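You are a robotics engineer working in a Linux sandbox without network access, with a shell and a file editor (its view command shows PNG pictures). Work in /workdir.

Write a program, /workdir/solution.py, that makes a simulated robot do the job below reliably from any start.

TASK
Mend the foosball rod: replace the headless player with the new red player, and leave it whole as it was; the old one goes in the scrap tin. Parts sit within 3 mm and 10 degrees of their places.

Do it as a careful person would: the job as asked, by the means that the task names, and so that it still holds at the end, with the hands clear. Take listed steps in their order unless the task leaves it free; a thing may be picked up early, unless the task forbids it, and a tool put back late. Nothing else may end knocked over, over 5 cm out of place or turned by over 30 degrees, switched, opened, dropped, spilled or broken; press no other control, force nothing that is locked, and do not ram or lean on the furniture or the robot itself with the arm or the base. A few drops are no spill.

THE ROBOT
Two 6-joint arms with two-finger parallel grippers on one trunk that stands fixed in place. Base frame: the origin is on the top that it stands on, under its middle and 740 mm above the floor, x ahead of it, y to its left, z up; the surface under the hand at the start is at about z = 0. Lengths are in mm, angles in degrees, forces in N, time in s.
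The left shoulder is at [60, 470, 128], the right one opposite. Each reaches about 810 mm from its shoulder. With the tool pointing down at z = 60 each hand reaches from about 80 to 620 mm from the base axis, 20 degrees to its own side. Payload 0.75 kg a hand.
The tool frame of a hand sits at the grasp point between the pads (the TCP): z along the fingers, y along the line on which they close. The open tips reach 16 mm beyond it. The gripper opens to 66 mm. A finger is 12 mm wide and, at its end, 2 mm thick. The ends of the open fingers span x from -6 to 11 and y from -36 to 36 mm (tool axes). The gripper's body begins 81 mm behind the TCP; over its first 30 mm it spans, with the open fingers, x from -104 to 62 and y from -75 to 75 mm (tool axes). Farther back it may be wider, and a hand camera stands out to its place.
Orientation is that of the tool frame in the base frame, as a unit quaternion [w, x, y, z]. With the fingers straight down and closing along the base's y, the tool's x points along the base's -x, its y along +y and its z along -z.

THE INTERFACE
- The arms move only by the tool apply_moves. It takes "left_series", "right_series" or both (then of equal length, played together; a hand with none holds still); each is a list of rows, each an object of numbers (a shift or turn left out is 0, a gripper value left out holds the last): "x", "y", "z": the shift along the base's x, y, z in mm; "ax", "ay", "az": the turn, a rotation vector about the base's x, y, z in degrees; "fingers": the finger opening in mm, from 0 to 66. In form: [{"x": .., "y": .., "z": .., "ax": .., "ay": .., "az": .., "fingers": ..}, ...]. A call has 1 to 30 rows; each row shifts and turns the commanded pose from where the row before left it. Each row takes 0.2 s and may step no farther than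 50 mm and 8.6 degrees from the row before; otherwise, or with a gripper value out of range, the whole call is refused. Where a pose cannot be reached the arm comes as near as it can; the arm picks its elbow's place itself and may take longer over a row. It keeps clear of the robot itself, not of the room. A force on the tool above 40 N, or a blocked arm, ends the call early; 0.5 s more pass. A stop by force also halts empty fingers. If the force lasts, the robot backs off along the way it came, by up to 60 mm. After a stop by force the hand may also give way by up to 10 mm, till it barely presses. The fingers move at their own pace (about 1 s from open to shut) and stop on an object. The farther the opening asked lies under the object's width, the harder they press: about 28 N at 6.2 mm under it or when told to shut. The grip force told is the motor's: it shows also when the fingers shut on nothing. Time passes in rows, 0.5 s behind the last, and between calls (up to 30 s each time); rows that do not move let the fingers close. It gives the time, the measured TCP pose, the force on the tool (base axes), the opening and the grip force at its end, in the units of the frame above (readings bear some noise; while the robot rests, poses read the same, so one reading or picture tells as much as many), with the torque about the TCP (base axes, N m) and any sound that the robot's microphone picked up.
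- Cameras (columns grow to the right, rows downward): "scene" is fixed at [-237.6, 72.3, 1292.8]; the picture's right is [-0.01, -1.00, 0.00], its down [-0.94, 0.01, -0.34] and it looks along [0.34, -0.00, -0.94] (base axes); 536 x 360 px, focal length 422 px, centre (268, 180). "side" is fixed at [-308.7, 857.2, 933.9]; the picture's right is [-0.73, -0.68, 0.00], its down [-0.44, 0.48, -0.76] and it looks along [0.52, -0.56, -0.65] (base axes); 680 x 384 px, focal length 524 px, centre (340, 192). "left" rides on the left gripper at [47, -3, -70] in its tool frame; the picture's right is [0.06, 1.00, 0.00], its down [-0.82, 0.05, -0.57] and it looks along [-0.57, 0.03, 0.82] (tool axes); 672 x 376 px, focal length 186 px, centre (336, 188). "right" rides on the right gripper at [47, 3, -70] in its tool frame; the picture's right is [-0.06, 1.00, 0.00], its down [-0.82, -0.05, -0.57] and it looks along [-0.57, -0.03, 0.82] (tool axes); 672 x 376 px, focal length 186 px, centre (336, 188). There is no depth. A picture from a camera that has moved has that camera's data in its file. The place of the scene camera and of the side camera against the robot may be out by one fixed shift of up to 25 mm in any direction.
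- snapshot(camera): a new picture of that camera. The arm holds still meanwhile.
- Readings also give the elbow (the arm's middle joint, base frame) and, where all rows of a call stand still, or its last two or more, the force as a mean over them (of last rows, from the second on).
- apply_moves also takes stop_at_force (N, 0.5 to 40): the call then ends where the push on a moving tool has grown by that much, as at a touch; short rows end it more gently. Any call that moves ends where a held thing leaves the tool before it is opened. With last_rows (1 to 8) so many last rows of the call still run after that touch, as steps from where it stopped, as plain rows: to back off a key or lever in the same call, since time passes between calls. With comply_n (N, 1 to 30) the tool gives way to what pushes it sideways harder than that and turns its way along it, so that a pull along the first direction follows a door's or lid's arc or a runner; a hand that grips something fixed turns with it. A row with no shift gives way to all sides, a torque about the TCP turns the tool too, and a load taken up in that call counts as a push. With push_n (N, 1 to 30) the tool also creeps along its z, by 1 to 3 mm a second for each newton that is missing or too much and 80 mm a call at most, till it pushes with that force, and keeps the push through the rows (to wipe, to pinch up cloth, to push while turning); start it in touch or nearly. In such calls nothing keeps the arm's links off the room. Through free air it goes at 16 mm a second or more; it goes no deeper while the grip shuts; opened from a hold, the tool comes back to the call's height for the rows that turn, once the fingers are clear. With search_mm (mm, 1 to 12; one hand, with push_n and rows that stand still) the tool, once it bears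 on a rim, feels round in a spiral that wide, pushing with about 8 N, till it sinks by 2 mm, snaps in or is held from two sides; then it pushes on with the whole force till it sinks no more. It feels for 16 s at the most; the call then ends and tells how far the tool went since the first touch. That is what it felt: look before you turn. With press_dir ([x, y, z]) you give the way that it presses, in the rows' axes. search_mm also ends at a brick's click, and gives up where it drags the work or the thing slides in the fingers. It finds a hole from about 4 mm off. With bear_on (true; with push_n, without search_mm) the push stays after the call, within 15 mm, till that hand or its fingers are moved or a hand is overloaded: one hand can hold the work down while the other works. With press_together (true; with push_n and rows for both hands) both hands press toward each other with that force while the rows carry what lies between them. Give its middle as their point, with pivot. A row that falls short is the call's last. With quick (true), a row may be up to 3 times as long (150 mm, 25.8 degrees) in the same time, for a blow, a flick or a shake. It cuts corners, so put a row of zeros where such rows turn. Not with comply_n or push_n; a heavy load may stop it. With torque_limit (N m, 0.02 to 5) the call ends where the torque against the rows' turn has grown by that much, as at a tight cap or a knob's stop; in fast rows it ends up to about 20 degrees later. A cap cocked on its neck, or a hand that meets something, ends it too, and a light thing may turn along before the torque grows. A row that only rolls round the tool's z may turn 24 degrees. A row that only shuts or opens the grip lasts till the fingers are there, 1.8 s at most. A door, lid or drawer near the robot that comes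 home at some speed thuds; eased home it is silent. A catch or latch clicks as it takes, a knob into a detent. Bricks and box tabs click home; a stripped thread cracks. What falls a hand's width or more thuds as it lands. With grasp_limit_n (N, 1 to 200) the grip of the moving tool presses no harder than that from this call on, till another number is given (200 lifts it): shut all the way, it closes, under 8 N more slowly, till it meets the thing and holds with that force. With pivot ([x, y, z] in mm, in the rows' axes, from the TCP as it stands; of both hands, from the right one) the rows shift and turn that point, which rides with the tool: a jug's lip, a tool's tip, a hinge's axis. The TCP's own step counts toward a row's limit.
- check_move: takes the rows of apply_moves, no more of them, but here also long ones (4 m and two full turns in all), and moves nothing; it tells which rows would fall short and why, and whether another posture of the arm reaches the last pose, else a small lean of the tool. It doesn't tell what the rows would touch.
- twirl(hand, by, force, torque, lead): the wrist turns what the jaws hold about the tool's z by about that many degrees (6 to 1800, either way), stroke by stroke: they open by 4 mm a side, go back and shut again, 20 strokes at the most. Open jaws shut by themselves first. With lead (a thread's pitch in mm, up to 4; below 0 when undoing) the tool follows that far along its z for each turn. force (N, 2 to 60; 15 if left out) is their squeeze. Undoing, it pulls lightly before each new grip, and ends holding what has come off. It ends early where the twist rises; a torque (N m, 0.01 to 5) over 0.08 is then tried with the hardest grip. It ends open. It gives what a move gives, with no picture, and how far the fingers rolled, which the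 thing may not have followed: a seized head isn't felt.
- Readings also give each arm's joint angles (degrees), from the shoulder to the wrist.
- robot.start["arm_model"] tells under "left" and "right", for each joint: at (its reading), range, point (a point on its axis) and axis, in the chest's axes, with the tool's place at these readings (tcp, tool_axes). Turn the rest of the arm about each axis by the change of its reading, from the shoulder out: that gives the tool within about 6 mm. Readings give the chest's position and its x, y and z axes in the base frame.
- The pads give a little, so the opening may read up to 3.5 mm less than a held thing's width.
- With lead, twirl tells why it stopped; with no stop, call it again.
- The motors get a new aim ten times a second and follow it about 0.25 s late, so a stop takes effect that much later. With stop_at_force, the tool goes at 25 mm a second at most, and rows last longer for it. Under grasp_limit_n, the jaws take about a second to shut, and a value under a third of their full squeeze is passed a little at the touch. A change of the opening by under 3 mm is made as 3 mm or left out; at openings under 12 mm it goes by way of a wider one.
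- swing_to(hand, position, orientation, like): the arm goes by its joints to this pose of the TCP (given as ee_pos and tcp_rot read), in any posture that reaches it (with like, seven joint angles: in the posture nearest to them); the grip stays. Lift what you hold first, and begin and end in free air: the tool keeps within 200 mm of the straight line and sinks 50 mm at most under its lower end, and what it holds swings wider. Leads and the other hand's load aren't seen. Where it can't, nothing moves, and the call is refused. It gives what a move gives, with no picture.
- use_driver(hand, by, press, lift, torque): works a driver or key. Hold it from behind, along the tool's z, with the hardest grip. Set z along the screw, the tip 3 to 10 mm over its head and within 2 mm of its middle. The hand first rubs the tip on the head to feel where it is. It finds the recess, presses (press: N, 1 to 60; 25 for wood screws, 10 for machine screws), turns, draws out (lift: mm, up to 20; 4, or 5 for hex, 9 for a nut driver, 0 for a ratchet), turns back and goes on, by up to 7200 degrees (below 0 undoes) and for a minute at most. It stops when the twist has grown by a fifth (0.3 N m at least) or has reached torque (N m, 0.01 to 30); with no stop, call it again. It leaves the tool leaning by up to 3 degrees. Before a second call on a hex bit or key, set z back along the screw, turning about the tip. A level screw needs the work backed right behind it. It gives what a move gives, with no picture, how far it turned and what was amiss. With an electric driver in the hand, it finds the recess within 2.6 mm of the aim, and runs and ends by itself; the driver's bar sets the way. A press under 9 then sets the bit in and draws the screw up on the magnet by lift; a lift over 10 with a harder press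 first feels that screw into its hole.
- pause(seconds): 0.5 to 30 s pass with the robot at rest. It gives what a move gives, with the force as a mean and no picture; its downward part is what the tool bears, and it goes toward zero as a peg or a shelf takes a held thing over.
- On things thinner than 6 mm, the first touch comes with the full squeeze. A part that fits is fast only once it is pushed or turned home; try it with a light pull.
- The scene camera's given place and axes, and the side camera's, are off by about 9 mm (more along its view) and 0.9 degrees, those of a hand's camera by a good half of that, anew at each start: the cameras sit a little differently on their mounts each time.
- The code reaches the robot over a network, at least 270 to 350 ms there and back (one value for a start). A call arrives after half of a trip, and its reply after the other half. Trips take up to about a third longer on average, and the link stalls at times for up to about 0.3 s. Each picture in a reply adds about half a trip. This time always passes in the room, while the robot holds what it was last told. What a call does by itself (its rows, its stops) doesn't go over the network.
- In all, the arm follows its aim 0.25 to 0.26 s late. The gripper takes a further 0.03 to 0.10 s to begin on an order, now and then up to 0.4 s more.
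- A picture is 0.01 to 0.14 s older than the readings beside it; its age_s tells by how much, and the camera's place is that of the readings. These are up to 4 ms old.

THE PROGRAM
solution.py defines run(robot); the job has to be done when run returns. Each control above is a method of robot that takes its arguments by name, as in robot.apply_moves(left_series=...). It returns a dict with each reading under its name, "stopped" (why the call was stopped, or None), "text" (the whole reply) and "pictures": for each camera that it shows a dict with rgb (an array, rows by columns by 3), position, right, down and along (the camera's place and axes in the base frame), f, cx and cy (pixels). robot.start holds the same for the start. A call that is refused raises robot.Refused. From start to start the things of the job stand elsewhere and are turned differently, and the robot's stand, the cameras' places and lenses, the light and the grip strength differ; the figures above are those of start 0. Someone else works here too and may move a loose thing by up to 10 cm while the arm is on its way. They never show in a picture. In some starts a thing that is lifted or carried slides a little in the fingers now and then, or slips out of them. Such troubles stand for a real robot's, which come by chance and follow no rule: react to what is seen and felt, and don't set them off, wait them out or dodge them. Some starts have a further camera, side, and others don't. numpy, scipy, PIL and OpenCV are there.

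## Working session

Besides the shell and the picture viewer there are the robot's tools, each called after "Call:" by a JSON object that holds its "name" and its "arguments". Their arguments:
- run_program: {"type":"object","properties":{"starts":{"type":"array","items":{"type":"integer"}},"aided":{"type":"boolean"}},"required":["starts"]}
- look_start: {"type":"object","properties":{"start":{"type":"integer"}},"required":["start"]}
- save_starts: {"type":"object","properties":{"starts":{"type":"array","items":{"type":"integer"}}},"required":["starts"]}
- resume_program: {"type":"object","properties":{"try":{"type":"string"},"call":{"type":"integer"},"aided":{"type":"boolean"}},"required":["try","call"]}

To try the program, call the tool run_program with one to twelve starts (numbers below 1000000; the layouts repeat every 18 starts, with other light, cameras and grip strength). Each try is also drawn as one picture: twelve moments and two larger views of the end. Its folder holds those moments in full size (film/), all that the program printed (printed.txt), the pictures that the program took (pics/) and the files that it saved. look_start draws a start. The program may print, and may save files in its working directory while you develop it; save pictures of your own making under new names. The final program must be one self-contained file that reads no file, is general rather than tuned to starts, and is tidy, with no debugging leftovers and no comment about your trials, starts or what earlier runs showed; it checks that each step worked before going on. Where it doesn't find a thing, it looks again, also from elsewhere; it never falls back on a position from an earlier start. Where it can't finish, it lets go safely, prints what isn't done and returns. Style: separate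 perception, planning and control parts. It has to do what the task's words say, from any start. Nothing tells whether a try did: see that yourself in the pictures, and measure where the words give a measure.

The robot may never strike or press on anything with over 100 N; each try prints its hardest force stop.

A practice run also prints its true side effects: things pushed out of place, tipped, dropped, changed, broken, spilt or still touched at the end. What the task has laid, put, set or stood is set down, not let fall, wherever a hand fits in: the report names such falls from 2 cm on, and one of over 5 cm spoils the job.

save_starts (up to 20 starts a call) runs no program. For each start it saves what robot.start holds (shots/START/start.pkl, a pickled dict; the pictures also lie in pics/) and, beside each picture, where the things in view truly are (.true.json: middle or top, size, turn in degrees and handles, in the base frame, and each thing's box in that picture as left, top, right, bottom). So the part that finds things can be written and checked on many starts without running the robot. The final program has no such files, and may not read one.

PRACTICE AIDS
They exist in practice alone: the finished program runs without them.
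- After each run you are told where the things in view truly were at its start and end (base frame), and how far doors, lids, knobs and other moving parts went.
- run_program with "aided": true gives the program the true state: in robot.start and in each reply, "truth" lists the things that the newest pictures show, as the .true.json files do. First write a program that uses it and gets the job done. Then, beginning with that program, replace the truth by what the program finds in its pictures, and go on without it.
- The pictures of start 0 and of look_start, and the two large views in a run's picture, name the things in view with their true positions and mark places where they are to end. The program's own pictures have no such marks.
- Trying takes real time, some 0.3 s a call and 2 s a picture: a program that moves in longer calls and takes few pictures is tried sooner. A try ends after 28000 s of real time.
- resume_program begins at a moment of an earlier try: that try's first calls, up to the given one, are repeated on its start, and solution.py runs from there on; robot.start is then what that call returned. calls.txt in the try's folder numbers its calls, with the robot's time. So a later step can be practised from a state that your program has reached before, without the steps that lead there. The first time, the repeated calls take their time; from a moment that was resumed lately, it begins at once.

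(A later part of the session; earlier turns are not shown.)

```bash
cd /workdir; cat src/d_world.py
```

```text
class Part:
    """One part. place is "rod", "loose" or "hand", or None while it is lost."""

    def __init__(self, name, kind, T, place):
        self.name, self.kind, self.pose, self.place = name, kind, T, place
        self.in_hand = None  # its pose in the tool's frame
        self.sure = False  # whether it has been seen from close by where it lies
        self.mirages = []  # spots at which something else looked like it
        self.failed_grips = 0

    def solids(self):
        return placed(self.kind.solids, self.pose)

    def middle(self):
        return apply(self.pose, self.kind.middle)

    def heights(self):
        """The heights of its lowest and its highest point."""
        z = apply(self.pose, self.kind.corners)[:, 2]
        return z.min(), z.max()


class Bench:
    """What is known of the things on the table."""

    CELL, CORNER, SHAPE = 10.0, np.array([-200.0, -800.0]), (95, 161)

    def __init__(self, stand):
        self.stand, self.tin = stand, None
        self.stack = [Part(name, kind, raised(stand, seat), "rod") for name, kind, seat in STACK]
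        self.new = Part("new player", PLAYER, stand, None)
        self.cells = lattice(*map(range, self.SHAPE), [0]) * self.CELL + [*self.CORNER, 0]
        self.bare, self.tall = np.zeros(self.SHAPE, bool), np.zeros((0, 3))
        self.taken = []  # spots that turned out not to be bare

    def move_stand(self, stand):
        self.stand = stand
        for part, (_, _, seat) in zip(self.stack, STACK):
            part.pose = raised(stand, seat)

    def parts(self, *places, but=None):
        return [part for part in [*self.stack, self.new] if part.place in places and part is not but]

    def solids(self, *places, but=None):
        return [solid for part in self.parts(*places, but=but) for solid in part.solids()]

    def held(self):
        return next(iter(self.parts("hand")), None)

    def rod(self, but=None):
        return placed(VICE, self.stand) + self.solids("rod", but=but)

    def from_rod(self, point):
        return apart(point, self.stand[:3, 3])

    def next_seat(self, but=None):
        """The height at which the next part sits on the rod."""
        return STACK[len(self.parts("rod", but=but))][2]

    def in_tin(self, spot):
        return self.tin is not None and (np.abs(apply(inv(self.tin), spot)) < TIN)[:2].all()

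    def ground(self, spot):
        """The point on the table, the tin's floor or the vice's plate under a spot."""
        on_plate = (np.abs(apply(inv(self.stand), spot)) < PLATE)[:2].all()
        return np.r_[spot[:2], TIN_FLOOR if self.in_tin(spot) else PLATE[2] if on_plate else 0.0]

    def obstacles(self, but=None):
        points = [apply(self.stand, VICE_SKIN), self.tall]
        points += [apply(part.pose, part.kind.skin) for part in self.parts("rod", "loose", but=but)]
        return np.vstack(points + ([] if self.tin is None else [apply(self.tin, TIN_RIM)]))

    def chart(self, views):
        """Notes where the table is bare, and takes large pale things on it for tall ones."""
        pale = np.zeros(self.SHAPE, bool)
        for view in views:
            near = np.linalg.norm(self.cells - view.pose[:3, 3], axis=1) < 800
            shown = (near & view.shows(self.cells, view.fingers + self.rod())).reshape(self.SHAPE)
            pixels = view.project(self.cells).reshape(*self.SHAPE, 2)
            self.bare |= shown & (sample(view.mask("wood"), pixels) > 0.9)
            pale |= shown & (sample(view.mask("white"), pixels) > 0.5)
        known = [np.linalg.norm(self.cells - spot, axis=1) < 130 for spot in (self.tin[:3, 3], np.zeros(3))]
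        tall = np.uint8(pale & ~self.bare & ~np.any(known, axis=0).reshape(self.SHAPE))
        tall = cv2.morphologyEx(tall, cv2.MORPH_CLOSE, np.ones((3, 3), np.uint8))
        tall = cv2.morphologyEx(tall, cv2.MORPH_OPEN, np.ones((6, 6), np.uint8))
        edge = self.cells[(tall > cv2.erode(tall, np.ones((3, 3), np.uint8))).ravel()][::3]
        self.tall = (edge[:, None] + np.arange(10, 280, 30)[:, None] * UP).reshape(-1, 3)

    def bare_share(self, spot, radius):
        return self.bare.ravel()[np.linalg.norm(self.cells[:, :2] - spot[:2], axis=1) < radius].mean()


class Eye:
    """Keeps the bench and a hand's true pose up to date with that hand's camera."""

    def __init__(self, robot, arm, calibration, bench):
        self.robot, self.arm, self.calibration, self.bench = robot, arm, calibration, bench
        self.first = View(robot.start["pictures"][arm.side])
        self.told = inv(arm.pose) @ self.first.pose
        self.mount, self.mount_quality = fit_mount(self.first, self.told, arm.gap)
        self.first.reading = arm.pose, arm.q, arm.gap

    def snapshot(self):
        view = View(self.robot.snapshot(camera=self.arm.side)["pictures"][self.arm.side])
        self.arm.locate(view.pose @ inv(self.told))
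        view.reading = self.arm.pose, self.arm.q, self.arm.gap
        if self.mount_quality < 0.75 and self.arm.gap > 60:
            self.mount, self.mount_quality = fit_mount(view, self.told, self.arm.gap)
        return self.place_camera(view)

    def place_camera(self, view):
        read, q, gap = view.reading
        view.hand = self.calibration.true(read, q)
        view.pose, view.fingers = view.hand @ self.mount, placed(fingers_at(gap), view.hand)
        for part in self.bench.parts("hand"):
            part.pose = view.hand @ part.in_hand
        return view

    def around(self, view, but=None):
        """The known solids in a picture, besides the stand and the tin."""
        return view.fingers + TRUNK + self.bench.solids("hand", "loose", but=but)

    def known(self, view, but=None):
        """All known solids in a picture."""
        tin = [] if self.bench.tin is None else placed(TIN_SHEETS, self.bench.tin)
        return self.around(view, but) + self.bench.rod(but) + tin

    def look(self, rough=False):
        view = self.snapshot()
        view.anchored = self.anchor(view, rough) or not rough and self.anchor(view, True)
        return view

    def anchor(self, view, rough):
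        """Learns the hand's true pose from how the picture shows the vice and the rod."""
        rod, others, frame = self.bench.rod(), self.around(view), pose(view.hand[:3, 3])
        if not view.shows(apply(self.bench.stand, [[0, 0, 7.5], [0, 0, 90]]), view.fingers).any():
            return False
        slide = Sketch(view, rod, others).slide(frame, (5, 5, 4, 3, 3, 3), 8) if rough else np.eye(4)
        slack = (8, 8, 6, 3, 3, 3) if rough else (3, 3, 3, 1, 1, 1)
        fit = Fit(view, placed(rod, slide), slide @ frame, slack, others, (8, 6, 4, 3, 2, 2))
        if fit.quality < (0.7 if rough else 0.6) or fit.count < 80:
            return False
        self.calibration.learn(*view.reading[:2], inv(fit.motion @ slide) @ view.hand, fit.information)
        self.place_camera(view)
        return True

    def meet_stand(self, view, first):
        """Starts the calibration on the stand, if the picture shows it. The first eye says where that is."""
        bench = self.bench
        yaws = range(0, 360, 45) if first else heading(bench.stand[:3, 0]) + np.array([0, 15, -15])
        seen = spot_stand(view, placed(bench.rod(), inv(bench.stand)), yaws, view.fingers)
        if seen is None or seen.quality < 0.6:
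            return False
        if first:
            bench.move_stand(pose(apply(seen.pose, ROD_TOP * UP) * [1, 1, 0], spin(heading(seen.pose[:3, 0]))))
        self.calibration.restart(bench.stand[:3, 3])
        self.calibration.learn(*view.reading[:2], bench.stand @ inv(seen.pose) @ view.hand, 0.3 * np.eye(6))
        if not self.anchor(self.place_camera(view), False):
            self.calibration.restart(bench.stand[:3, 3])
        return bool(self.calibration.sights)

    def see_held(self, view, part, just_taken=False):
        """Measures how a part sits in the fingers, in which it may have slid."""
        kind, others, guess = part.kind, self.known(view, part), view.hand @ part.in_hand
        solids, twist = kind.pinched(self.arm.gap), 0.01 if kind.round else 0.7
        frame = pose(apply(view.hand, (TIP - 4) * UP), view.hand[:3, :3])
        slack = (1.2, 0.7, 0.7, 0.2, 0.4, twist) if just_taken else (1.0, 0.7, 1.2, 0.2, 1.2, twist)
        seen = Sighting(view, solids, guess, frame, slack, others)
        for slide in (4, 9):
            if seen.quality < 0.7:
                spread = (slide, 0.5, slide, 0.1, 2.5 * slide, 0.1)
                again = Sighting(view, solids, guess, frame, (3, 0.7, 3, 0.5, 5, twist), others, spread)
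                seen = again if again.merit > seen.merit + 0.08 else seen
        if seen.quality < 0.35:
            return False
        part.pose, part.in_hand = seen.pose, inv(view.hand) @ seen.pose
        return True

    def see_on_rod(self, view, part, heights):
        """Looks for a part on the rod at about these heights."""
        others, kind = self.known(view, part), part.kind
        guess = likeliest(view, kind.solids, [raised(self.bench.stand, z) for z in heights], others)
        slack = (0.7, 0.7, 2, 0.3, 0.3, 0.01 if kind.round else 4)
        seen = Sighting(view, kind.solids, guess, guess, slack, others)
        if seen.quality < 0.45 or seen.body < 0.7:
            return False
        part.pose, part.place = seen.pose, "rod"
        return True

    def see_topmost(self, view, part):
        """Looks for a part on the rod, above the others."""
        return self.see_on_rod(view, part, np.arange(self.bench.next_seat(part), ROD_TOP - 4, 6))

    def see_in_place(self, view, part):
        """Looks for a loose part where it was."""
        others = self.known(view, part)
        for rough in (False, True):
            seen = spot_lying(view, part.kind, part.pose, others, rough)
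            if seen.merit > 0.72:
                part.pose = seen.pose
                return True
        return False

    def see_anywhere(self, views, part):
        """Looks for a loose part all over these pictures, preferring what is near its last place."""
        def middle(seen):
            return apply(seen.pose, part.kind.middle)

        sightings = [seen for view in views
                     for seen in spot_parts(view, part.kind, self.known(view, part), self.bench.ground)
                     if all(apart(middle(seen), mirage) > 15 for mirage in part.mirages)]
        if sightings:
            part.pose = max(sightings, key=lambda seen: seen.merit - apart(middle(seen), part.middle()) / 2000).pose
            part.place, part.sure, part.failed_grips = "loose", False, 0
        return bool(sightings)

    def sees_bare(self, view, T, kind):
        """Whether the table is bare under and round a part at pose T, as far as the picture shows."""
        middle, radius = apply(T, kind.corners.mean(axis=0)) * [1, 1, 0], 22 if kind.round else 58
        points = middle + lattice(*[np.arange(-radius, radius, 3)] * 2, [0])
        outside = np.abs(apply(inv(T), points) - kind.box.mean(axis=0)) - np.ptp(kind.box, axis=0) / 2
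        points = points[(outside.max(axis=1) < 10) & view.shows(points, self.known(view))]
        return len(points) < 10 or sample(view.mask("wood"), view.project(points)[None]).mean() > 0.8

    def see_tin(self, views):
        sightings = [spot_tin(view, self.around(view) + self.bench.rod(), self.bench.tin) for view in views]
        seen = best_of(filter(None, sightings), 0.66)
        if seen:
            self.bench.tin = seen.pose
        return seen is not None

    def hints(self, spot):
        """Rough places at which the fixed cameras show what spot(view, others) looks for."""
        bench, places = self.bench, []
        for camera in ("scene", "side"):
            if camera in self.robot.start["pictures"]:
                view = View(self.robot.snapshot(camera=camera)["pictures"][camera])
                stand = spot_stand(view, placed(bench.rod(), inv(bench.stand)), [heading(bench.stand[:3, 0])])
                if stand and apart(stand.pose[:3, 3], bench.stand[:3, 3]) < 80:
                    view.pose = shifted(view.pose, (bench.stand[:3, 3] - stand.pose[:3, 3]) * [1, 1, 0])
                others = TRUNK + bench.rod() + bench.solids("loose")
                places += [seen.pose[:3, 3] for seen in spot(view, others) if seen]
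        return places
```

```bash
cd /workdir; cat src/e_plan.py src/f_control.py
```

```text
# ======================================================================
# Planning
# ======================================================================

def hand_boxes(gap):
    """The hand as boxes in the tool's frame, each a low and a high corner; the fingers come first."""
    finger = [(6, 5, 2, TIP), (11, 11, -14, 2), (19, 21, -36, -14), (26, 29, -81, -36)]
    boxes = [[(-x, min(s * gap / 2, s * (gap / 2 + y)), low), (x, max(s * gap / 2, s * (gap / 2 + y)), high)]
             for x, y, low, high in finger for s in (-1, 1)]
    boxes += [[(-21, -76, -111), (21, 76, -81)], [(21, -25, -100), (62, 25, -74)],
              [(-40, -27, -145), (20, 27, -92)], [(-106, -30, -148), (-52, 30, -103)],
              [(-36, -36, -236), (36, 36, -138)]]
    return np.array(boxes, float)


def from_boxes(points, boxes):
    out = np.abs(points[:, None] - boxes.mean(axis=1)) - (boxes[:, 1] - boxes[:, 0]) / 2
    return np.linalg.norm(np.maximum(out, 0), axis=2).min(axis=1)


def from_segment(points, a, b):
    along = np.clip((points - a) @ (b - a) / ((b - a) @ (b - a)), 0, 1)
    return np.linalg.norm(points - a - along[:, None] * (b - a), axis=1)


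class Space:
    """Tells how much room the arm has among the things, at one opening and with one load."""

    def __init__(self, kin, obstacles, gap, held=None):
        self.kin, self.obstacles, self.boxes, self.held = kin, obstacles, hand_boxes(gap), held
        self.corners = np.vstack([lattice(*box.T) for box in self.boxes[6:]])
        x, y, _ = kin.shoulder
        plate = [(x + 85 * np.cos(a), y + 85 * np.sin(a), 0, 18) for a in np.arange(24) * np.pi / 12]
        column = [(x, y, z, 52) for z in range(20, 140, 25)]
        mast = [(0, 0, z, 52 if z < 110 else 26) for z in range(20, 620, 25)]
        self.own = np.array(plate + column + mast, float)

    def room(self, T, q):
        shoulder, elbow, wrist = self.kin.chain(q)[2][[1, 2, 4]]
        links = min(from_segment(self.obstacles, *link).min() for link in ((shoulder, elbow), (elbow, wrist))) - 42
        near = self.obstacles[np.linalg.norm(self.obstacles - apply(T, -100 * UP), axis=1) < 215]
        balls = np.vstack([np.c_[near, np.ones(len(near))], self.own,
                           np.c_[np.linspace(shoulder, elbow, 8), np.full(8, 28.0)]])
        points = apply(inv(T), balls[:, :3])
        distance = from_boxes(points, self.boxes)
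        if self.held is not None:
            corners = self.held.kind.corners
            box = np.array([[corners.min(axis=0), corners.max(axis=0)]])
            distance = np.minimum(distance, from_boxes(apply(inv(self.held.in_hand), points), box))
        return min(links, (distance - balls[:, 3]).min(), apply(T, self.corners)[:, 2].min(), 60.0)

    def room_at(self, T):
        q = self.kin.solve(T)
        return -1.0 if q is None else self.room(T, q)

    def room_above(self, T, height):
        """The least room on the way straight down to pose T from this height."""
        least = 60.0
        for z in np.linspace(0, height, int(height / 25) + 2):
            least = min(least, self.room_at(raised(T, z)))
            if least <= 0:
                break
        return least

    def route(self, start, q_start, goal):
        """Joint angles, the last for pose goal, between which the arm can sweep freely."""
        q_goal = self.kin.solve(goal)
        if q_goal is None:
            raise Setback("a pose is out of the arm's reach")
        ends = [(start[:3, 3], self.room(start, q_start)), (goal[:3, 3], self.room(goal, q_goal))]
        floor = min(start[2, 3], goal[2, 3], 85) - 3

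        def free(a, b, slope):
            for q in np.linspace(a, b, int(self.way(a, b) / 14) + 2):
                T = self.kin.forward(q)
                need = min(28, *(room - 2 + slope * norm(T[:3, 3] - end) for end, room in ends))
                if T[2, 3] < floor or self.room(T, q) < need:
                    return False
            return True

        if free(q_start, q_goal, 0.25):
            return [q_goal]
        for slope in (0.25, 0.1, 0.03):
            nodes = np.array([q_start, q_goal, *self.stopovers(q_start, q_goal)])
            cost, checked = self.way(nodes[:, None], nodes) + 40, set()
            for _ in range(150):
                before = dijkstra(cost, indices=1, return_predecessors=True)[1]
                if before[0] < 0:
                    break
                chain = [0]
                while chain[-1] != 1:
                    chain.append(before[chain[-1]])
                for i, j in zip(chain, chain[1:]):
                    if (i, j) not in checked and not free(nodes[i], nodes[j], slope):
                        cost[i, j] = cost[j, i] = np.inf
                        break
                    checked.add((i, j))
                else:
                    return list(nodes[chain[1:]])
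        raise Setback("there is no free way for the arm")

    @staticmethod
    def way(a, b):
        """About how far the hand moves between two sets of joint angles."""
        return np.linalg.norm((a - b) * [7, 7, 6, 3, 3, 2], axis=-1)

    def stopovers(self, q_start, q_goal):
        """Roomy postures above, beside and between the two ends of a way."""
        poses = [at_height(self.kin.forward(q), z) for q in (q_start, q_goal) for z in (110, 200, 270, 300, 330)]
        for share in np.clip(RANDOM.uniform(-0.6, 1.6, 70), 0, 1):
            T = self.kin.forward(q_start + share * (q_goal - q_start))
            T = shifted(T, [*RANDOM.uniform(-110, 110, 2), 0])
            poses.append(at_height(T, RANDOM.uniform(min(T[2, 3], 300), 345)))
        postures = [(T, self.kin.solve(T)) for T in poses]
        return [q for T, q in postures if q is not None and self.room(T, q) > 22]


def holding(point, yaw, lean=0.0):
    """The pose of the hand whose fingers end at point."""
    return pose(point, tool_axes(yaw, lean)) @ pose(-TIP * UP)


class Planner:
    """Chooses grips, places and lookouts."""

    SPARE = 22.0  # by how much the fingers open wider than a part
    SCRAP_LEAN = 35.0

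    def __init__(self, kin, bench):
        self.kin, self.bench = kin, bench

    def space(self, gap, held=None, but=None):
        return Space(self.kin, self.bench.obstacles(but), gap, held)

    def yaw(self):
        return heading(self.bench.stand[:3, 0])

    def grip_on_rod(self, part):
        """The headless player is taken aslant, as only a leaning hand reaches far enough to the tin."""
        lean = self.SCRAP_LEAN if part.kind is HEADLESS else 0.0
        grip = holding(apply(part.pose, part.kind.tip * UP), self.yaw(), lean)
        return grip if lean else at_height(grip, max(grip[2, 3], LOWEST_ON_ROD))

    def grips_on_table(self, part):
        """The grips that have room, the handiest first."""
        kind, options = part.kind, []
        point = apply(part.pose, kind.tip * UP)
        own_yaw = self.yaw() if kind.round else heading(part.pose[:3, 0])
        for turn in range(-150, 181, 30) if kind.round else (0, 180):
            for lean in (0, 15, -15, 28, -28, 40):
                for twist in (0,) if kind.round else (0, 20, -20):
                    cost = abs(turn) / 30 + (abs(lean) / 4 + 8 if lean else 0) + abs(twist) / 1.5
                    options.append((cost, holding(point, own_yaw + turn + twist, lean), abs(twist) / 2))
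        ranked = []
        for cost, grip, wider in sorted(options, key=lambda option: option[0]):
            if len(ranked) >= 4 and cost > sorted(entry[0] for entry in ranked)[3]:
                break
            gap = kind.width + self.SPARE + wider
            room = self.space(gap, but=part).room_above(grip, 55)
            if room > 4:
                ranked.append((cost + 3 * max(0.0, 16 - room), grip, gap))
        return [entry[1:] for entry in sorted(ranked, key=lambda entry: entry[0])]

    def parking(self, part, shunned=()):
        """The pose for a held part on bare table near the vice, with room to put it down and take it again."""
        bench, kind = self.bench, part.kind
        vice, shoulder = bench.stand[:3, 3], self.kin.shoulder * [1, 1, 0]
        taken = [other.middle() for other in bench.parts("table")]
        loaded, empty = self.space(kind.width + self.SPARE, part), self.space(kind.width + self.SPARE)
        body = -0 * UP if kind.round else spin(self.yaw()) @ [-12, 0, 0]
        reach = 25 if kind.round else 60

        def cost(spot):
            crowding = sum(max(0.0, 105 - norm((spot - other)[:2])) for other in taken)
            return (norm(spot - vice) + 0.6 * abs(norm(spot - shoulder) - 360) + 1.5 * crowding
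                    + 150 * (1 - bench.bare_share(spot, 110)))

        spots = [vice + [x, y, 0] for x, y in lattice(*[range(-260, 261, 20)] * 2) if 100 < np.hypot(x, y) < 260]
        spots = [spot for spot in spots if bench.bare_share(spot + body, reach + 10) > 0.95
                 and all(norm((spot - other)[:2]) > 60 for other in shunned)]
        spots.sort(key=cost)
        for least in (24, 12):
            for spot in spots:
                for turn in (0, 180):
                    T = pose(spot, spin(self.yaw() + turn))
                    if (loaded.room_above(T @ inv(part.in_hand), 55) > least
                            and empty.room_above(holding(spot + kind.tip * UP, self.yaw() + turn), 55) > least):
                        return T
        raise Trouble(f"there is no room on the table for the {part.name}")

    def scrapping(self, part):
        """The pose of the hand that sets a held part on the floor of the tin."""
        space, tin = self.space(part.kind.width + 12, part), self.bench.tin
        outward = heading(tin[:3, 3] - self.kin.shoulder)
        facing, best = part.in_hand, (6.0, None)
        level = inv(facing) @ pose(R=np.eye(3))
        own = heading(-level[:3, 0]) if abs(level[2, 0]) < 0.95 else 0.0
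        for tilt in (0, 20, 35):
            for yaw in outward + np.arange(-60, 61, 15):
                turn = spin(yaw) @ rot([0, -tilt, 0]) @ spin(-own)
                corners = part.kind.corners @ turn.T
                low, high = corners.min(axis=0), corners.max(axis=0)
                for x, y in lattice((-22, 0, 22), (-8, 8)):
                    spot = apply(tin, [x, y, TIN_FLOOR]) - [*(low + high)[:2] / 2, low[2]]
                    T = pose(spot, turn) @ level
                    merit = min(space.room_above(T, 45), 20) - tilt / 5 - abs(yaw - outward) / 60
                    if merit > best[0]:
                        best = merit, T
        if best[1] is None:
            raise Setback("the hand finds no room at the scrap tin")
        return best[1]

    def lookout(self, target, yaws, heights=(320, 295), gap=66.0):
        """A pose from which the camera looks down on target, or None."""
        space = self.space(gap) if self.bench else Space(self.kin, np.array([[0.0, 0, -500]]), gap)
        for back in (30, 110, 200):
            for yaw in yaws:
                for z in heights:
                    T = pose([*(target - spin(yaw) @ [back, 0, 0])[:2], z], tool_axes(yaw))
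                    if space.room_at(T) > 25:
                        return T
        return None

    def lookouts(self, targets, heights=(320, 295)):
        """Lookouts on these places, and then on all the table within reach."""
        shoulder = self.kin.shoulder
        inward = -np.sign(shoulder[1])
        sweep = [shoulder + spin(inward * angle) @ [out, 0, 0] for out in (330, 500) for angle in (75, 45, 15, 100)]
        for target in [*targets, *sweep]:
            outward = heading(target - shoulder)
            T = self.lookout(target, outward + np.array([0, 45, -45, 90, -90]), heights)
            if T is not None:
                yield T


# ======================================================================
# Control
# ======================================================================

class Friction:
    """Learns by how much each joint stays behind its aim, as it rises and as it falls."""

    USUAL = np.array([[0.2, 0.3, 0.1, 0.4, 0.5, 0.3], [-0.2, -1.8, -1.0, -0.4, -0.2, -0.3]])
    SPREAD = np.array([0.15, 0.7, 0.6, 0.25, 0.3, 0.2])
    NOISE = np.array([0.12, 0.15, 0.15, 0.2, 0.17, 0.2])

    def __init__(self):
        self.notes = [np.zeros((0, 6)) for _ in range(6)]

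    @staticmethod
    def place(q):
        return q[[1, 2, 4]] / 30.0

    def learn(self, q, way, lag, run):
        for j in np.flatnonzero(way):
            usual = self.USUAL[int(way[j] < 0), j]
            note = [*self.place(q), way[j], lag[j] - usual, self.NOISE[j] * (1 if run[j] > 0.6 else 1.8)]
            self.notes[j] = np.vstack([self.notes[j][-59:], note])

    def lead(self, q):
        lead = self.USUAL.copy()
        for j, notes in enumerate(self.notes):
            asked = np.array([[*self.place(q), way] for way in (1, -1)])
            both = np.vstack([asked, notes[:, :4]])
            near = np.exp(-0.5 * ((both[:, None, :3] - both[:, :3]) ** 2).sum(axis=2))
            K = self.SPREAD[j] ** 2 * (0.5 + 0.5 * near) * (0.7 + 0.3 * np.outer(both[:, 3], both[:, 3]))
            if len(notes):
                lead[:, j] += K[:2, 2:] @ np.linalg.solve(K[2:, 2:] + np.diag(notes[:, 5] ** 2), notes[:, 4])
        return lead


class Arm:
    """Moves one arm in the frame of its own readings, with each joint's aim leading by its friction."""

    STICKS = np.array([0.0, 0.0, 0.0, 0.4, 0.2, 0.6])

    def __init__(self, robot, side):
        self.robot, self.side = robot, side
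        start = robot.start
        chest = pose(start["chest position"], np.array(start["chest axes"]).T)
        self.kin, self.friction = Kinematics(start["arm_model"][side], chest), Friction()
        self.note(start)
        self.aim = self.pose.copy()

    def note(self, reply):
        w, x, y, z = reply[self.side + "_tcp_rot"]
        self.gap = reply[self.side + "_finger_gap"]
        self.force = np.array(reply[self.side + "_wrist_force"])
        self.q = np.array(reply[self.side + "_joint angles"])[Kinematics.JOINTS]
        self.locate(pose(reply[self.side + "_ee_pos"], Rotation.from_quat([x, y, z, w]).as_matrix()))

    def locate(self, T):
        self.pose = T
        q = self.kin.inverse(T, self.q)
        if q is not None:
            self.q = q

    def send(self, aims, fingers=None, rest=0, **options):
        """Plays a series of aims, a row each."""
        rows = []
        for aim in aims:
            step = step_between(self.aim, aim)
            count = max(1, int(np.ceil(max(norm(step[:3]) / 49, norm(step[3:]) / 8.4))))
            rows += [dict(zip(("x", "y", "z", "ax", "ay", "az"), map(float, step / count))) for _ in range(count)]
            self.aim = aim
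        rows += [{"x": 0.0} for _ in range(rest)]
        if fingers is not None:
            rows[0]["fingers"] = float(fingers)
        for first in range(0, len(rows), 30):
            reply = self.robot.apply_moves(**{self.side + "_series": rows[first:first + 30]}, **options)
            self.note(reply)
            if reply["stopped"]:
                self.aim, self.friction = self.pose.copy(), Friction()
                raise Setback(f"the arm stopped: {reply['stopped']}")

    def follow(self, path, learn=True, **options):
        """Runs through the joint angles of path, one set a row."""
        q_aim = self.kin.inverse(self.aim, self.q)
        q_aim = self.q.copy() if q_aim is None else q_aim
        leads = np.linspace(self.friction.lead(path[0]), self.friction.lead(path[-1]), len(path))
        last, way, run, aims = self.q.copy(), np.zeros(6), np.zeros(6), []
        for q, lead in zip(path, leads):
            change = q - last
            moves = (np.abs(change) > 0.04) | (change * way > 0)
            run = np.where(moves, np.abs(change) + run * (change * way > 0), run)
            way, last = np.where(moves, np.sign(change), way), np.where(moves, q, last)
            q_aim = np.where(moves, q + np.where(way > 0, lead[0], lead[1]), q_aim)
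            aims.append(self.kin.forward(q_aim))
        self.send(aims, rest=1, **options)
        if learn:
            self.friction.learn(self.q, way, q_aim - self.q, run)

    @staticmethod
    def shares(rows, ease):
        """The shares of a way that is so many rows long at which its rows end."""
        ends = [rows - left for left in ((0.6, 0.2) if ease else ()) if left < 0.7 * rows] + [rows]
        return np.r_[np.linspace(0, ends[0], int(np.ceil(ends[0])) + 1)[1:-1], ends] / rows

    def line(self, goal, pace, **options):
        """Goes straight to a pose, at most pace mm a row. Wrist joints that would only stick are left alone."""
        step, q, path = step_between(self.pose, goal), self.q, []
        poses = [stepped(self.pose, step * share)
                 for share in self.shares(max(norm(step[:3]) / pace, norm(step[3:]) / 7, 0.01), pace > 6)]
        for T in poses:
            q = self.kin.inverse(T, q)
            if q is None or self.kin.margin(q) < 1:
                raise Setback("a pose is out of the arm's reach")
            path.append(q)
        idle = np.abs(np.array(path) - self.q).max(axis=0) < self.STICKS
        for q, T in zip(path, poses):
            q[idle] = self.q[idle]
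            now, J, _ = self.kin.chain(q)
            q[:3] += np.linalg.solve(J[:3, :3], T[:3, 3] - now[:3, 3])
        self.follow(path, **options)

    def sweep(self, postures, **options):
        """Goes by its joints through these postures, slowing at each."""
        path, last = [], self.q
        for q in postures:
            poses = [self.kin.forward(between) for between in np.linspace(last, q, 9)]
            steps = np.array([step_between(a, b) for a, b in zip(poses, poses[1:])])
            rows = 8 * max(np.linalg.norm(steps[:, :3], axis=1).max() / 38, np.linalg.norm(steps[:, 3:], axis=1).max() / 7.5)
            path += [last + (q - last) * share for share in self.shares(max(rows, 0.01), True)]
            last = q
        self.follow(path, **options)


class Hand:
    """Moves the hand in the true frame, and keeps track of what it holds."""

    def __init__(self, arm, calibration, planner):
        self.arm, self.calibration, self.planner, self.held = arm, calibration, planner, None

    def pose(self):
        return self.calibration.true(self.arm.pose, self.arm.q)

    def miss(self, goal):
        return self.pose()[:3, 3] - goal[:3, 3]

    def move(self, goal, pace=20.0, **options):
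        self.arm.line(self.calibration.reading(goal, self.arm.q)[0], pace, **options)

    def travel(self, goal, fingers=None):
        """Goes to a pose by a free way."""
        kin, start = self.arm.kin, self.pose()
        space = self.planner.space(max(self.arm.gap, fingers or 0), self.held)
        q = kin.inverse(start, self.arm.q)
        route = space.route(start, self.arm.q if q is None else q, goal)
        self.arm.sweep([self.calibration.reading(kin.forward(q), q)[1] for q in route], fingers=fingers)

    def touch_down(self, goal, deepest):
        """Lowers the hand to a pose, and below it till it bears on something. Returns its height over the pose."""
        self.move(raised(goal, 7), 14, learn=self.held is None or not self.over_rod())
        for z in np.r_[2.0, np.arange(-1.5, -deepest - 0.1, -2.5)]:
            self.move(raised(goal, z), 4, learn=False)
            if z < 0 and self.miss(goal)[2] - z > 1.8:
                break
        return self.miss(goal)[2]

    def over_rod(self):
        return norm((self.pose() @ self.held.in_hand)[:2, 3] - self.planner.bench.stand[:2, 3]) < 8

    def fingers(self, gap, squeeze=200.0):
        self.arm.send([], fingers=gap, rest=3, grasp_limit_n=squeeze)

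    def holds(self, part):
        return (-10 if part.kind.soft else -3.5) < self.arm.gap - part.kind.width < 1.5
```

```bash
cd /workdir; cat src/g_job.py; cat dev/wrap.py dev/spies.py dev/replay.py dev/vis.py dev/load.py dev/t15.py
```

```text
# ======================================================================
# The job
# ======================================================================

def squared(H):
    """A part's pose in the hand once the fingers have centred and straightened it."""
    z = H[:3, 2] * [1, 0, 1] / norm(H[[0, 2], 2])
    x = np.cross([0, 1, 0], z)
    x *= 1 if x @ H[:3, 0] > 0 else -1
    return pose(H[:3, 3] * [1, 0, 1], np.c_[x, np.cross(z, x), z])


class Job:
    """Strips the rod down to the headless player, scraps that, and builds the rod up with the new one."""

    def __init__(self, robot):
        views = [View(picture) for picture in robot.start["pictures"].values()]
        self.rough = sorted(filter(None, map(spot_stand, views)), key=lambda seen: -seen.merit)
        side = "right" if self.rough and self.rough[0].pose[1, 3] < 0 else "left"
        self.arm = Arm(robot, side)
        self.calibration = Calibration(self.arm.kin)
        self.eye = Eye(robot, self.arm, self.calibration)
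        self.planner = Planner(self.arm.kin, Bench(self.rough[0].pose if self.rough else pose([0, 0, -1000])))
        self.hand = Hand(self.arm, self.calibration, self.planner)
        self.bench, self.open_steps = None, ["find the rod, the new player and the tin"]

    def do(self):
        self.meet_stand()
        self.survey()
        bench = self.bench
        old = next(part for part in bench.stack if part.kind is HEADLESS)
        above = bench.stack[bench.stack.index(old) + 1:]
        steps = [(f"take the {part.name} off", part, self.park) for part in reversed(above)]
        steps += [("put the headless player in the tin", old, self.scrap)]
        steps += [(f"put the {part.name} on", part, self.fit) for part in [bench.new, *above]]
        self.open_steps = [name for name, _, _ in steps] + ["press the cap home", "check the rod"]
        for _, part, deliver in steps:
            self.bring(part, deliver)
            self.open_steps.pop(0)
        self.press_home(above[-1])
        self.open_steps.pop(0)
        self.inspect()
        self.open_steps.pop(0)

    # ---- Getting to know the table

    def meet_stand(self):
        guesses = [self.planner.lookout(seen.pose[:3, 3], heading(seen.pose[:3, 0]) + np.array([0, 45, -45]))
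                   for seen in self.rough]
        for lookout in itertools.chain(guesses, self.planner.lookouts([])):
            if lookout is not None:
                self.hand.travel(lookout)
                self.views = [self.eye.first, self.eye.snapshot()]
                if self.eye.meet_stand(self.views[1]):
                    self.bench = self.planner.bench = self.eye.bench
                    return
        raise Trouble("the rod is nowhere to be seen")

    def survey(self):
        """Looks at the stand from several sides, which calibrates the hand and shows the table round it."""
        bench, eye = self.bench, self.eye
        for turn, z in ((-45, 300), (90, 320), (45, 295), (0, 285)):
            lookout = self.planner.lookout(bench.stand[:3, 3], [self.planner.yaw() + turn], (z, 290))
            if lookout is not None:
                self.hand.travel(lookout)
                self.views.append(eye.look(rough=True))
        if sum(view.anchored for view in self.views[2:]) < 2:
            raise Trouble("the rod does not look as it should")
        bench.shift(self.calibration.recentre())
        views = [eye.place_camera(view) for view in self.views]

        if not eye.see_tin(views[1:]):
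            for lookout in self.planner.lookouts(eye.hints(lambda view: [spot_tin(view, bench.rod())])):
                self.hand.travel(lookout)
                if eye.see_tin([eye.look()]):
                    break
            else:
                raise Trouble("the scrap tin is nowhere to be seen")
        bench.chart([(view, view.fingers + bench.rod()) for view in views])
        seen = best_of([seen for view in views for seen in spot_parts(view, PLAYER, eye.known(view))], 0.66)
        if seen:
            bench.new.pose, bench.new.place = seen.pose, "table"
        else:
            self.search(bench.new)

    def search(self, part):
        """Looks for a lost part: round its last place, where the fixed cameras hint, and then all over."""
        eye, bench = self.eye, self.bench
        part.place = None

        def lookouts():
            last = part.middle()
            for turn in (0, 90, -70):
                yield self.planner.lookout(last, self.planner.yaw() + turn + np.array([0, 30, -30]), (290, 240))
            known = bench.rod() + bench.beside_rod()
            yield from self.planner.lookouts(eye.hints(lambda view: spot_parts(view, part.kind, known)), (290, 240))

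        for lookout in lookouts():
            if lookout is not None:
                self.hand.travel(lookout, fingers=66)
                view = eye.look()
                if eye.see_on_table(view, part):
                    return
                if part.was_over_rod and eye.see_on_rod(view, part, np.arange(bench.next_seat(), ROD_TOP, 6)):
                    return
        raise Trouble(f"the {part.name} is nowhere to be seen")

    # ---- Moving one part

    def bring(self, part, deliver):
        """Takes a part and delivers it, starting over after each setback."""
        self.shunned = []
        for attempt in range(9):
            try:
                if part.place is None:
                    self.search(part)
                if part.place != "hand":
                    self.take(part)
                if deliver(part):
                    return
            except Setback as setback:
                print(f"{part.name}: {setback}")
                self.recover(part)
        raise Trouble(f"the {part.name} does not get to its place")

    def recover(self, part):
        """Finds out whether the part is still held, and gets the hand into free air."""
        hand = self.hand
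        self.arm.send([], rest=2)
        if part.place == "hand":
            part.pose = hand.pose() @ part.in_hand
            part.was_over_rod = hand.over_rod()
            if not hand.holds(part):
                hand.held, part.place = None, None
        if hand.held is None:
            hand.fingers(part.kind.width + Planner.SPARE)
        self.rise()

    def rise(self):
        """Goes straight up till fingers and load are over the rod, or over the parts on the table."""
        hand = self.hand
        now = hand.pose()
        lowest = apply(now, TIP * UP)
        if hand.held is not None:
            lowest = apply(now @ hand.held.in_hand, hand.held.kind.corners)
            lowest = np.r_[apply(now @ hand.held.in_hand, [0, 0, 0])[:2], lowest[:, 2].min()]
        at_rod = norm(lowest[:2] - self.bench.stand[:2, 3]) < 30
        capped = self.bench.stack[-1].place == "rod"
        height = (ROD_TOP + (30 if capped else 22) if at_rod else 55) - lowest[2]
        if height > 3:
            threaded = at_rod and hand.held is not None
            hand.move(raised(now, height), 12 if threaded else 20, learn=not threaded)

    def take(self, part):
        hand, eye, kind = self.hand, self.eye, part.kind
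        on_rod = part.place == "rod"
        if on_rod:
            grip, gap = self.planner.grip_on_rod(part), kind.width + Planner.SPARE
        else:
            grips = self.planner.grips_on_table(part)
            if not grips:
                raise Trouble(f"the hand has no room to take the {part.name}")
            grip, gap = grips[part.failed_grips % len(grips)]
        tips = apply(grip, TIP * UP)[2]
        top = apply(part.pose, kind.corners)[:, 2].max()
        planned, relative = part.pose, inv(part.pose) @ grip

        def look_at_part():
            view = eye.look(rough=on_rod and kind is HEADLESS)
            seen = eye.see_on_rod(view, part, [planned[2, 3]]) if on_rod else eye.see_on_table(view, part)
            if not seen:
                part.place, part.was_over_rod = None, on_rod
                raise Setback("it is not where it was")
            change = step_between(planned, part.pose)
            if kind.round and part.upright() and planned[2, 2] > 0.9:
                part.pose, change[3:] = pose(part.pose[:3, 3], planned[:3, :3]), 0
            if norm(change[:3]) > 14 or norm(change[3:]) > 12:
                raise Setback("it has moved")
            return grip if on_rod else part.pose @ relative

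        hand.travel(raised(grip, max(top, ROD_TOP if on_rod else 28) + 24 - tips), fingers=gap)
        goal = look_at_part()
        part.failed_grips += 1
        if not on_rod:
            hand.move(raised(goal, top + 5 - tips), 12)
            goal = look_at_part()
        hand.move(goal, 12 if on_rod else 6)
        goal = look_at_part()
        if norm(hand.miss(goal)) > 2.5:
            hand.move(goal, 4)
        in_hand = squared(inv(hand.pose()) @ part.pose)
        hand.fingers(0, 7.0 if kind.soft and not on_rod else 200.0)
        if not hand.holds(part):
            raise Setback("the fingers have missed it")
        part.in_hand, part.place, part.failed_grips, hand.held = in_hand, "hand", 0, part
        eye.see_held(eye.snapshot(), part, (1.2, 0.7, 0.7, 0.2, 0.4, 0.01 if kind.round else 0.7))
        self.rise()

    def check_held(self, view, part):
        if not self.hand.holds(part):
            raise Setback("it has slipped out")
        return self.eye.see_held(view, part, (1.0, 0.7, 1.2, 0.2, 1.2, 0.01 if part.kind.round else 0.7))

    def let_go(self, part, place, spare=Planner.SPARE):
        part.pose = self.hand.pose() @ part.in_hand
        self.hand.fingers(part.kind.width + spare)
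        self.hand.held, part.place = None, place
        self.rise()

    def park(self, part):
        """Stands the held part on the table."""
        hand, eye = self.hand, self.eye
        spot = self.planner.parking(part, self.shunned)
        hand.travel(raised(spot, 55) @ inv(part.in_hand))
        view = eye.look()
        self.check_held(view, part)
        if not eye.sees_bare(view, spot, part):
            self.shunned.append(spot[:3, 3])
            raise Setback("its place on the table is taken")
        hand.touch_down(spot @ inv(part.in_hand), 9)
        self.let_go(part, "table")
        part.pose = pose(part.pose[:3, 3] * [1, 1, 0], spin(heading(part.pose[:3, 0])))
        if not eye.see_on_table(eye.look(), part):
            part.place, part.was_over_rod = None, False
            self.search(part)
        return part.place == "table"

    def scrap(self, part):
        """Sets the held part down in the tin."""
        hand, eye = self.hand, self.eye
        goal = self.planner.scrapping(part)
        hand.travel(raised(goal, 45))
        self.check_held(eye.look(), part)
        hand.touch_down(goal, 11)
        self.let_go(part, "tin", 12)
        return True

    def fit(self, part):
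        """Threads the held part on the rod and lowers it to its seat."""
        hand, eye, bench = self.hand, self.eye, self.bench
        if part.in_hand[2, 2] > -0.99:
            self.park(part)
            return False
        stand = bench.stand
        if part.kind.round and part.in_hand[0, 0] > 0:
            part.in_hand = part.in_hand @ pose(R=spin(180))

        def with_part_at(z):
            return raised(stand, z) @ inv(part.in_hand)

        hand.travel(with_part_at(ROD_TOP + 24))
        self.thread(part, with_part_at)
        seat = bench.next_seat()
        goal = with_part_at(seat)
        goal = at_height(goal, max(goal[2, 3], LOWEST_ON_ROD))
        hand.touch_down(goal, min(6.5, goal[2, 3] - LOWEST_ON_ROD + 1.5))
        self.let_go(part, None)
        view = eye.look()
        if not eye.see_on_rod(view, part, np.arange(seat, ROD_TOP, 6)):
            part.was_over_rod = True
            raise Setback("it is not on the rod")
        return part.pose[2, 3] < seat + (8 if part.kind is CAP else 3)

    def thread(self, part, with_part_at):
        """Gets the tip of the rod into the bore of the held part."""
        hand, eye = self.hand, self.eye
        for attempt in range(5):
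            self.check_held(eye.look(), part)
            for z in (14, 8, 3):
                hand.move(with_part_at(ROD_TOP + z), 4)
            bore = (hand.pose() @ part.in_hand)[:2, 3] - self.bench.stand[:2, 3]
            if norm(bore) < 1.4 + 0.3 * attempt:
                for z in (-2, -5, -8):
                    hand.move(with_part_at(ROD_TOP + z), 3, learn=False)
                    if hand.miss(with_part_at(ROD_TOP + z))[2] > 4:
                        break
                self.check_held(eye.snapshot(), part)
                if part.pose[2, 3] < ROD_TOP - 5:
                    return
            hand.move(with_part_at(ROD_TOP + 24), 8)
        raise Setback("it does not go on the rod")

    # ---- Finishing

    def press_home(self, cap):
        hand = self.hand
        goal = holding(apply(cap.pose, cap.kind.height * UP), self.planner.yaw())
        hand.move(raised(goal, 12), fingers=8)
        hand.move(raised(goal, 5), 4)
        for z in (0, -4, -8):
            hand.move(raised(goal, z), 4, learn=False)
        hand.move(raised(goal, 30), fingers=40, learn=False)
        self.eye.see_on_rod(self.eye.look(), cap, [STACK[-1][2]])

    def inspect(self):
        lookout = self.planner.lookout(self.bench.stand[:3, 3], [self.planner.yaw() + 45])
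        self.hand.travel(lookout, fingers=66)
        if not self.eye.look().anchored:
            raise Trouble("the rod does not look whole")


def run(robot):
    job = Job(robot)
    try:
        job.do()
    except (Setback, Trouble, robot.Refused) as trouble:
        print(f"Stopped, as {trouble}. Not done: {'; '.join(job.open_steps)}.")


# ---- DEV WRAPPER ----
import pickle as _pickle, time as _time, traceback as _tb
np.set_printoptions(precision=1, suppress=True, linewidth=200)
_LOG, _TR = [], []
_STATE = {"t": 0.0, "n": 0}


def _trace(*a):
    line = f"[{_STATE['n']:3d} {_STATE['t']:6.1f} c{_time.process_time():5.0f}] " + " ".join(str(x) for x in a)
    _TR.append(line)
    if _STATE.get("echo"):
        print(line)
    else:
        with open("trace.txt", "a") as f:
            f.write(line + "\n")


def _P(T):
    return f"{T[:3, 3]} yaw {heading(T[:3, 0]):.1f} tilt {np.degrees(np.arccos(np.clip(abs(T[2, 2]), 0, 1))):.1f}"


class _Recorder:
    def __init__(self, robot):
        self._r, self.start, self.Refused = robot, robot.start, robot.Refused
        _LOG.append(("start", {}, robot.start))

    def __getattr__(self, name):
        def call(**k):
            try:
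                reply = getattr(self._r, name)(**k)
            except self.Refused as e:
                _LOG.append((name, k, {"refused": str(e)}))
                _trace("REFUSED", name, e)
                raise
            _LOG.append((name, k, reply))
            _STATE["n"] += 1
            _STATE["t"] = reply.get("time_s", _STATE["t"])
            _STATE["truth"] = reply.get("truth", _STATE.get("truth"))
            if reply.get("stopped"):
                _trace("STOPPED", reply["text"][:400])
            for line in reply.get("text", "").splitlines():
                if any(w in line.lower() for w in ("sound", "heard", "thud", "click", "slid", "slip")):
                    _trace("TEXT", line[:200])
            return reply
        return call


def _spy(cls, name, before=None, after=None):
    inner = getattr(cls, name)

    def outer(self, *a, **k):
        if before:
            _trace(f"{name}>", before(self, *a, **k))
        try:
            r = inner(self, *a, **k)
        except (Setback, Trouble) as e:
            _trace(f"{name}! {type(e).__name__}", e)
            raise
        if after:
            _trace(f"{name}<", after(self, r, *a, **k))
        return r
    setattr(cls, name, outer)


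exec(open("/workdir/dev/spies.py").read())
_plain_run = run


def run(robot):
    try:
        _plain_run(robot if _STATE.get("echo") else _Recorder(robot))
    except Exception:
        print(_tb.format_exc()[-1500:])
    finally:
        if not _STATE.get("echo"):
            _pickle.dump(_LOG, open("log.pkl", "wb"))
            _pickle.dump(_VIS, open("vis.pkl", "wb"))
            print("robot time", _STATE["t"], "calls", _STATE["n"], "cpu", round(_time.process_time()))
for _n in ("take", "park", "scrap", "fit", "search", "recover", "press_home"):
    if hasattr(Job, _n):
        _spy(Job, _n, lambda s, part, *a, **k: f"==== {part.name} {part.place} {_P(part.pose)}")
_spy(Job, "survey", None, lambda s, r: f"stand {_P(s.bench.stand)} tin {_P(s.bench.tin)} new {_P(s.bench.new.pose)} mountq {s.eye.mount_quality:.2f}")
_spy(Hand, "move", None, lambda s, r, goal, *a, **k: f"goal {goal[:3,3]} miss {s.miss(goal)} rot {step_between(goal, s.pose())[3:]} F {s.arm.force} gap {s.arm.gap:.1f}")
_spy(Hand, "travel", None, lambda s, r, goal, *a, **k: f"goal {_P(goal)} miss {s.miss(goal)} rot {step_between(goal, s.pose())[3:]} F {s.arm.force} gap {s.arm.gap:.1f}")
_spy(Hand, "fingers", None, lambda s, r, gap, *a, **k: f"{gap} -> {s.arm.gap:.1f} at {s.pose()[:3,3]} F {s.arm.force}")
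_spy(Eye, "see_held", None, lambda s, r, view, part, *a, **k: f"{r} in_hand {part.in_hand[:3,3]} rot {rotvec(np.diag([-1,1,-1.])@part.in_hand[:3,:3])} pose {_P(part.pose)} {_STATE.get('seen')}")
_spy(Eye, "see_on_rod", None, lambda s, r, view, part, *a, **k: f"{r} {_P(part.pose)} {_STATE.get('seen')}")
_spy(Eye, "see_on_table", None, lambda s, r, view, part, *a, **k: f"{r} {_P(part.pose)} {_STATE.get('seen')}")
_spy(Eye, "sees_bare", None, lambda s, r, *a, **k: f"{r}")
_spy(Eye, "see_tin", None, lambda s, r, *a, **k: f"{r} {_P(s.bench.tin) if r else ''}")
_anchor = Eye.anchor
def _anchor2(s, view, rough):
    before = view.hand
    _STATE["fit"] = None
    r = _anchor(s, view, rough)
    _trace("anchor<", r, step_between(before, view.hand), _STATE["fit"])
    return r
Eye.anchor = _anchor2
_sinit = Sighting.__init__
def _sinit2(s, *a, **k):
    _sinit(s, *a, **k)
    _STATE["seen"] = f"q {s.quality:.2f} sc {s.score:.2f} body {s.body:.2f} shown {s.shown:.2f}"
Sighting.__init__ = _sinit2
_finit = Fit.__init__
def _finit2(s, *a, **k):
    _finit(s, *a, **k)
    _STATE["fit"] = f"q {s.quality:.2f} n {s.count}"
Fit.__init__ = _finit2
_VIS = []
def _keep(name):
    inner = getattr(Eye, name)
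    def outer(s, view, part, *a, **k):
        rec = dict(n=_STATE["n"], what=name, cam=view.pose.copy(), hand=view.hand.copy(), gap=view.reading[2], name=part.name,
                   before=part.pose.copy(), in_hand=None if part.in_hand is None else part.in_hand.copy(), stand=s.bench.stand.copy(), tin=s.bench.tin,
                   parts=[(p.name, p.place, p.pose.copy()) for p in [*s.bench.stack, s.bench.new]], anchored=getattr(view, "anchored", None))
        r = inner(s, view, part, *a, **k)
        rec.update(ok=r, after=part.pose.copy())
        _VIS.append(rec)
        return r
    setattr(Eye, name, outer)
for _n in ("see_held", "see_on_rod", "see_on_table"):
    _keep(_n)
"""python3 dev/replay.py RUN : replays the logged replies through the current source; writes RUN/vis.pkl and prints the trace"""
import sys,glob,pickle,os
run_dir=sys.argv[1]
src=''.join(open(f).read() for f in sorted(glob.glob('/workdir/src/[a-g]_*.py')))
exec(compile(src+open('/workdir/dev/wrap.py').read(),'prog','exec'))
_STATE['echo']=True
LOG=pickle.load(open(run_dir+'/log.pkl','rb'))
class Done(BaseException): pass
class Fake:
    class Refused(Exception): pass
    start=LOG[0][2]
    def __getattr__(s,name):
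        def call(**k):
            _STATE['n']+=1
            if _STATE['n']>=len(LOG): raise Done('log ended')
            n,kk,r=LOG[_STATE['n']]
            if n!=name: raise Done(f'diverged at {_STATE["n"]}: {name} vs {n}')
            _STATE['t']=r.get('time_s',_STATE['t'])
            return r
        return call
try: run(Fake())
except Done as e: print(e)
if len(sys.argv)>2: pickle.dump(_VIS,open(run_dir+'/vis.pkl','wb'))
exec(open('/workdir/dev/load.py').read())
KINDS={n:k for n,k,_ in STACK}; KINDS['new player']=PLAYER
def load_run(d):
    return pickle.load(open(d+'/log.pkl','rb')),pickle.load(open(d+'/vis.pkl','rb'))
def scene(L,rec,kinds=None):
    kinds=kinds or KINDS
    v=View(L[rec['n']][2]['pictures']['left']); v.pose=rec['cam']; v.hand=rec['hand']
    v.fingers=placed(fingers_at(rec['gap']),v.hand)
    others=v.fingers+placed(VICE,rec['stand'])+[s for n,pl,T in rec['parts'] if pl and n!=rec['name'] for s in placed(kinds[n].solids,T)]
    if rec['tin'] is not None: others+=placed(TIN,rec['tin'])
    return v,others
import sys,glob,time
sys.path.insert(0,'/workdir/dev')
from mont import mont
from truth import truth
for f in sorted(glob.glob('/workdir/src/[a-y]_*.py'))+['/workdir/dev/dbg.py']:
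    exec(compile(open(f).read(),f,'exec'))
def start(s): return pickle.load(open(f'/workdir/shots/{s}/start.pkl','rb'))
def readpose(st,side='left'): return pose(st[side+'_ee_pos'],Rotation.from_quat(np.roll(st[side+'_tcp_rot'],-1)).as_matrix())
exec(open('/workdir/dev/load.py').read())
st=start(0);kin=Kinematics(st['arm_model']['left'],pose(st['chest position']))
def desc(T):
    return '(%4d %4d %3d y%4d l%3d)'%(*T[:3,3],wrap(heading(T[:3,1])-90),np.degrees(np.arcsin(T[2,0]))*-1)
for s in range(18):
    cap,new,tin=truth(s);t=time.time()
    b=Bench(pose([*cap['centre'][:2],0],spin(-90)));b.tin=pose([*tin['top'][:2],0],spin(-90));b.bare[:]=True
    b.new.pose=pose([*new['centre'][:2],0],spin(new['yaw']))@pose([12,0,0]);b.new.place='table'
    pl=Planner(kin,b);line='%2d '%s
    for p in b.stack[:3:-1]:
        g=pl.grip_on_rod(p);p.in_hand=inv(g)@p.pose;p.place='hand';T=pl.parking(p)
        a=raised(g,ROD_TOP+22-p.pose[2,3]);r=pl.space(20,p).route(a,kin.solve(a),raised(T,55)@inv(p.in_hand))
        p.pose=T;p.place='table';line+='(%d %d)%d '%(*(T[:2,3]-b.stand[:2,3]),len(r))
    p=b.stack[3];g=pl.grip_on_rod(p);line+=' room %d '%pl.space(40,but=p).room_above(g,130);p.in_hand=inv(g)@p.pose;p.place='hand'
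    try:
        T=pl.scrapping(p);a=raised(g,ROD_TOP+22-p.pose[2,3]);r=pl.space(20,p).route(a,kin.solve(a),raised(T,45));line+=desc(T)+'%d r%d'%(len(r),pl.space(30,p).room_at(T))
    except Setback as e: line+=str(e)
    p.place='tin'
    gs=pl.grips_on_table(b.new);line+=' new yaw %d '%new['yaw']+' '.join(desc(g)[14:]+'r%d'%pl.space(gap,but=b.new).room_above(g,55) for g,gap in gs[:2])
    print(line,'%.1f'%(time.time()-t),flush=True)
```

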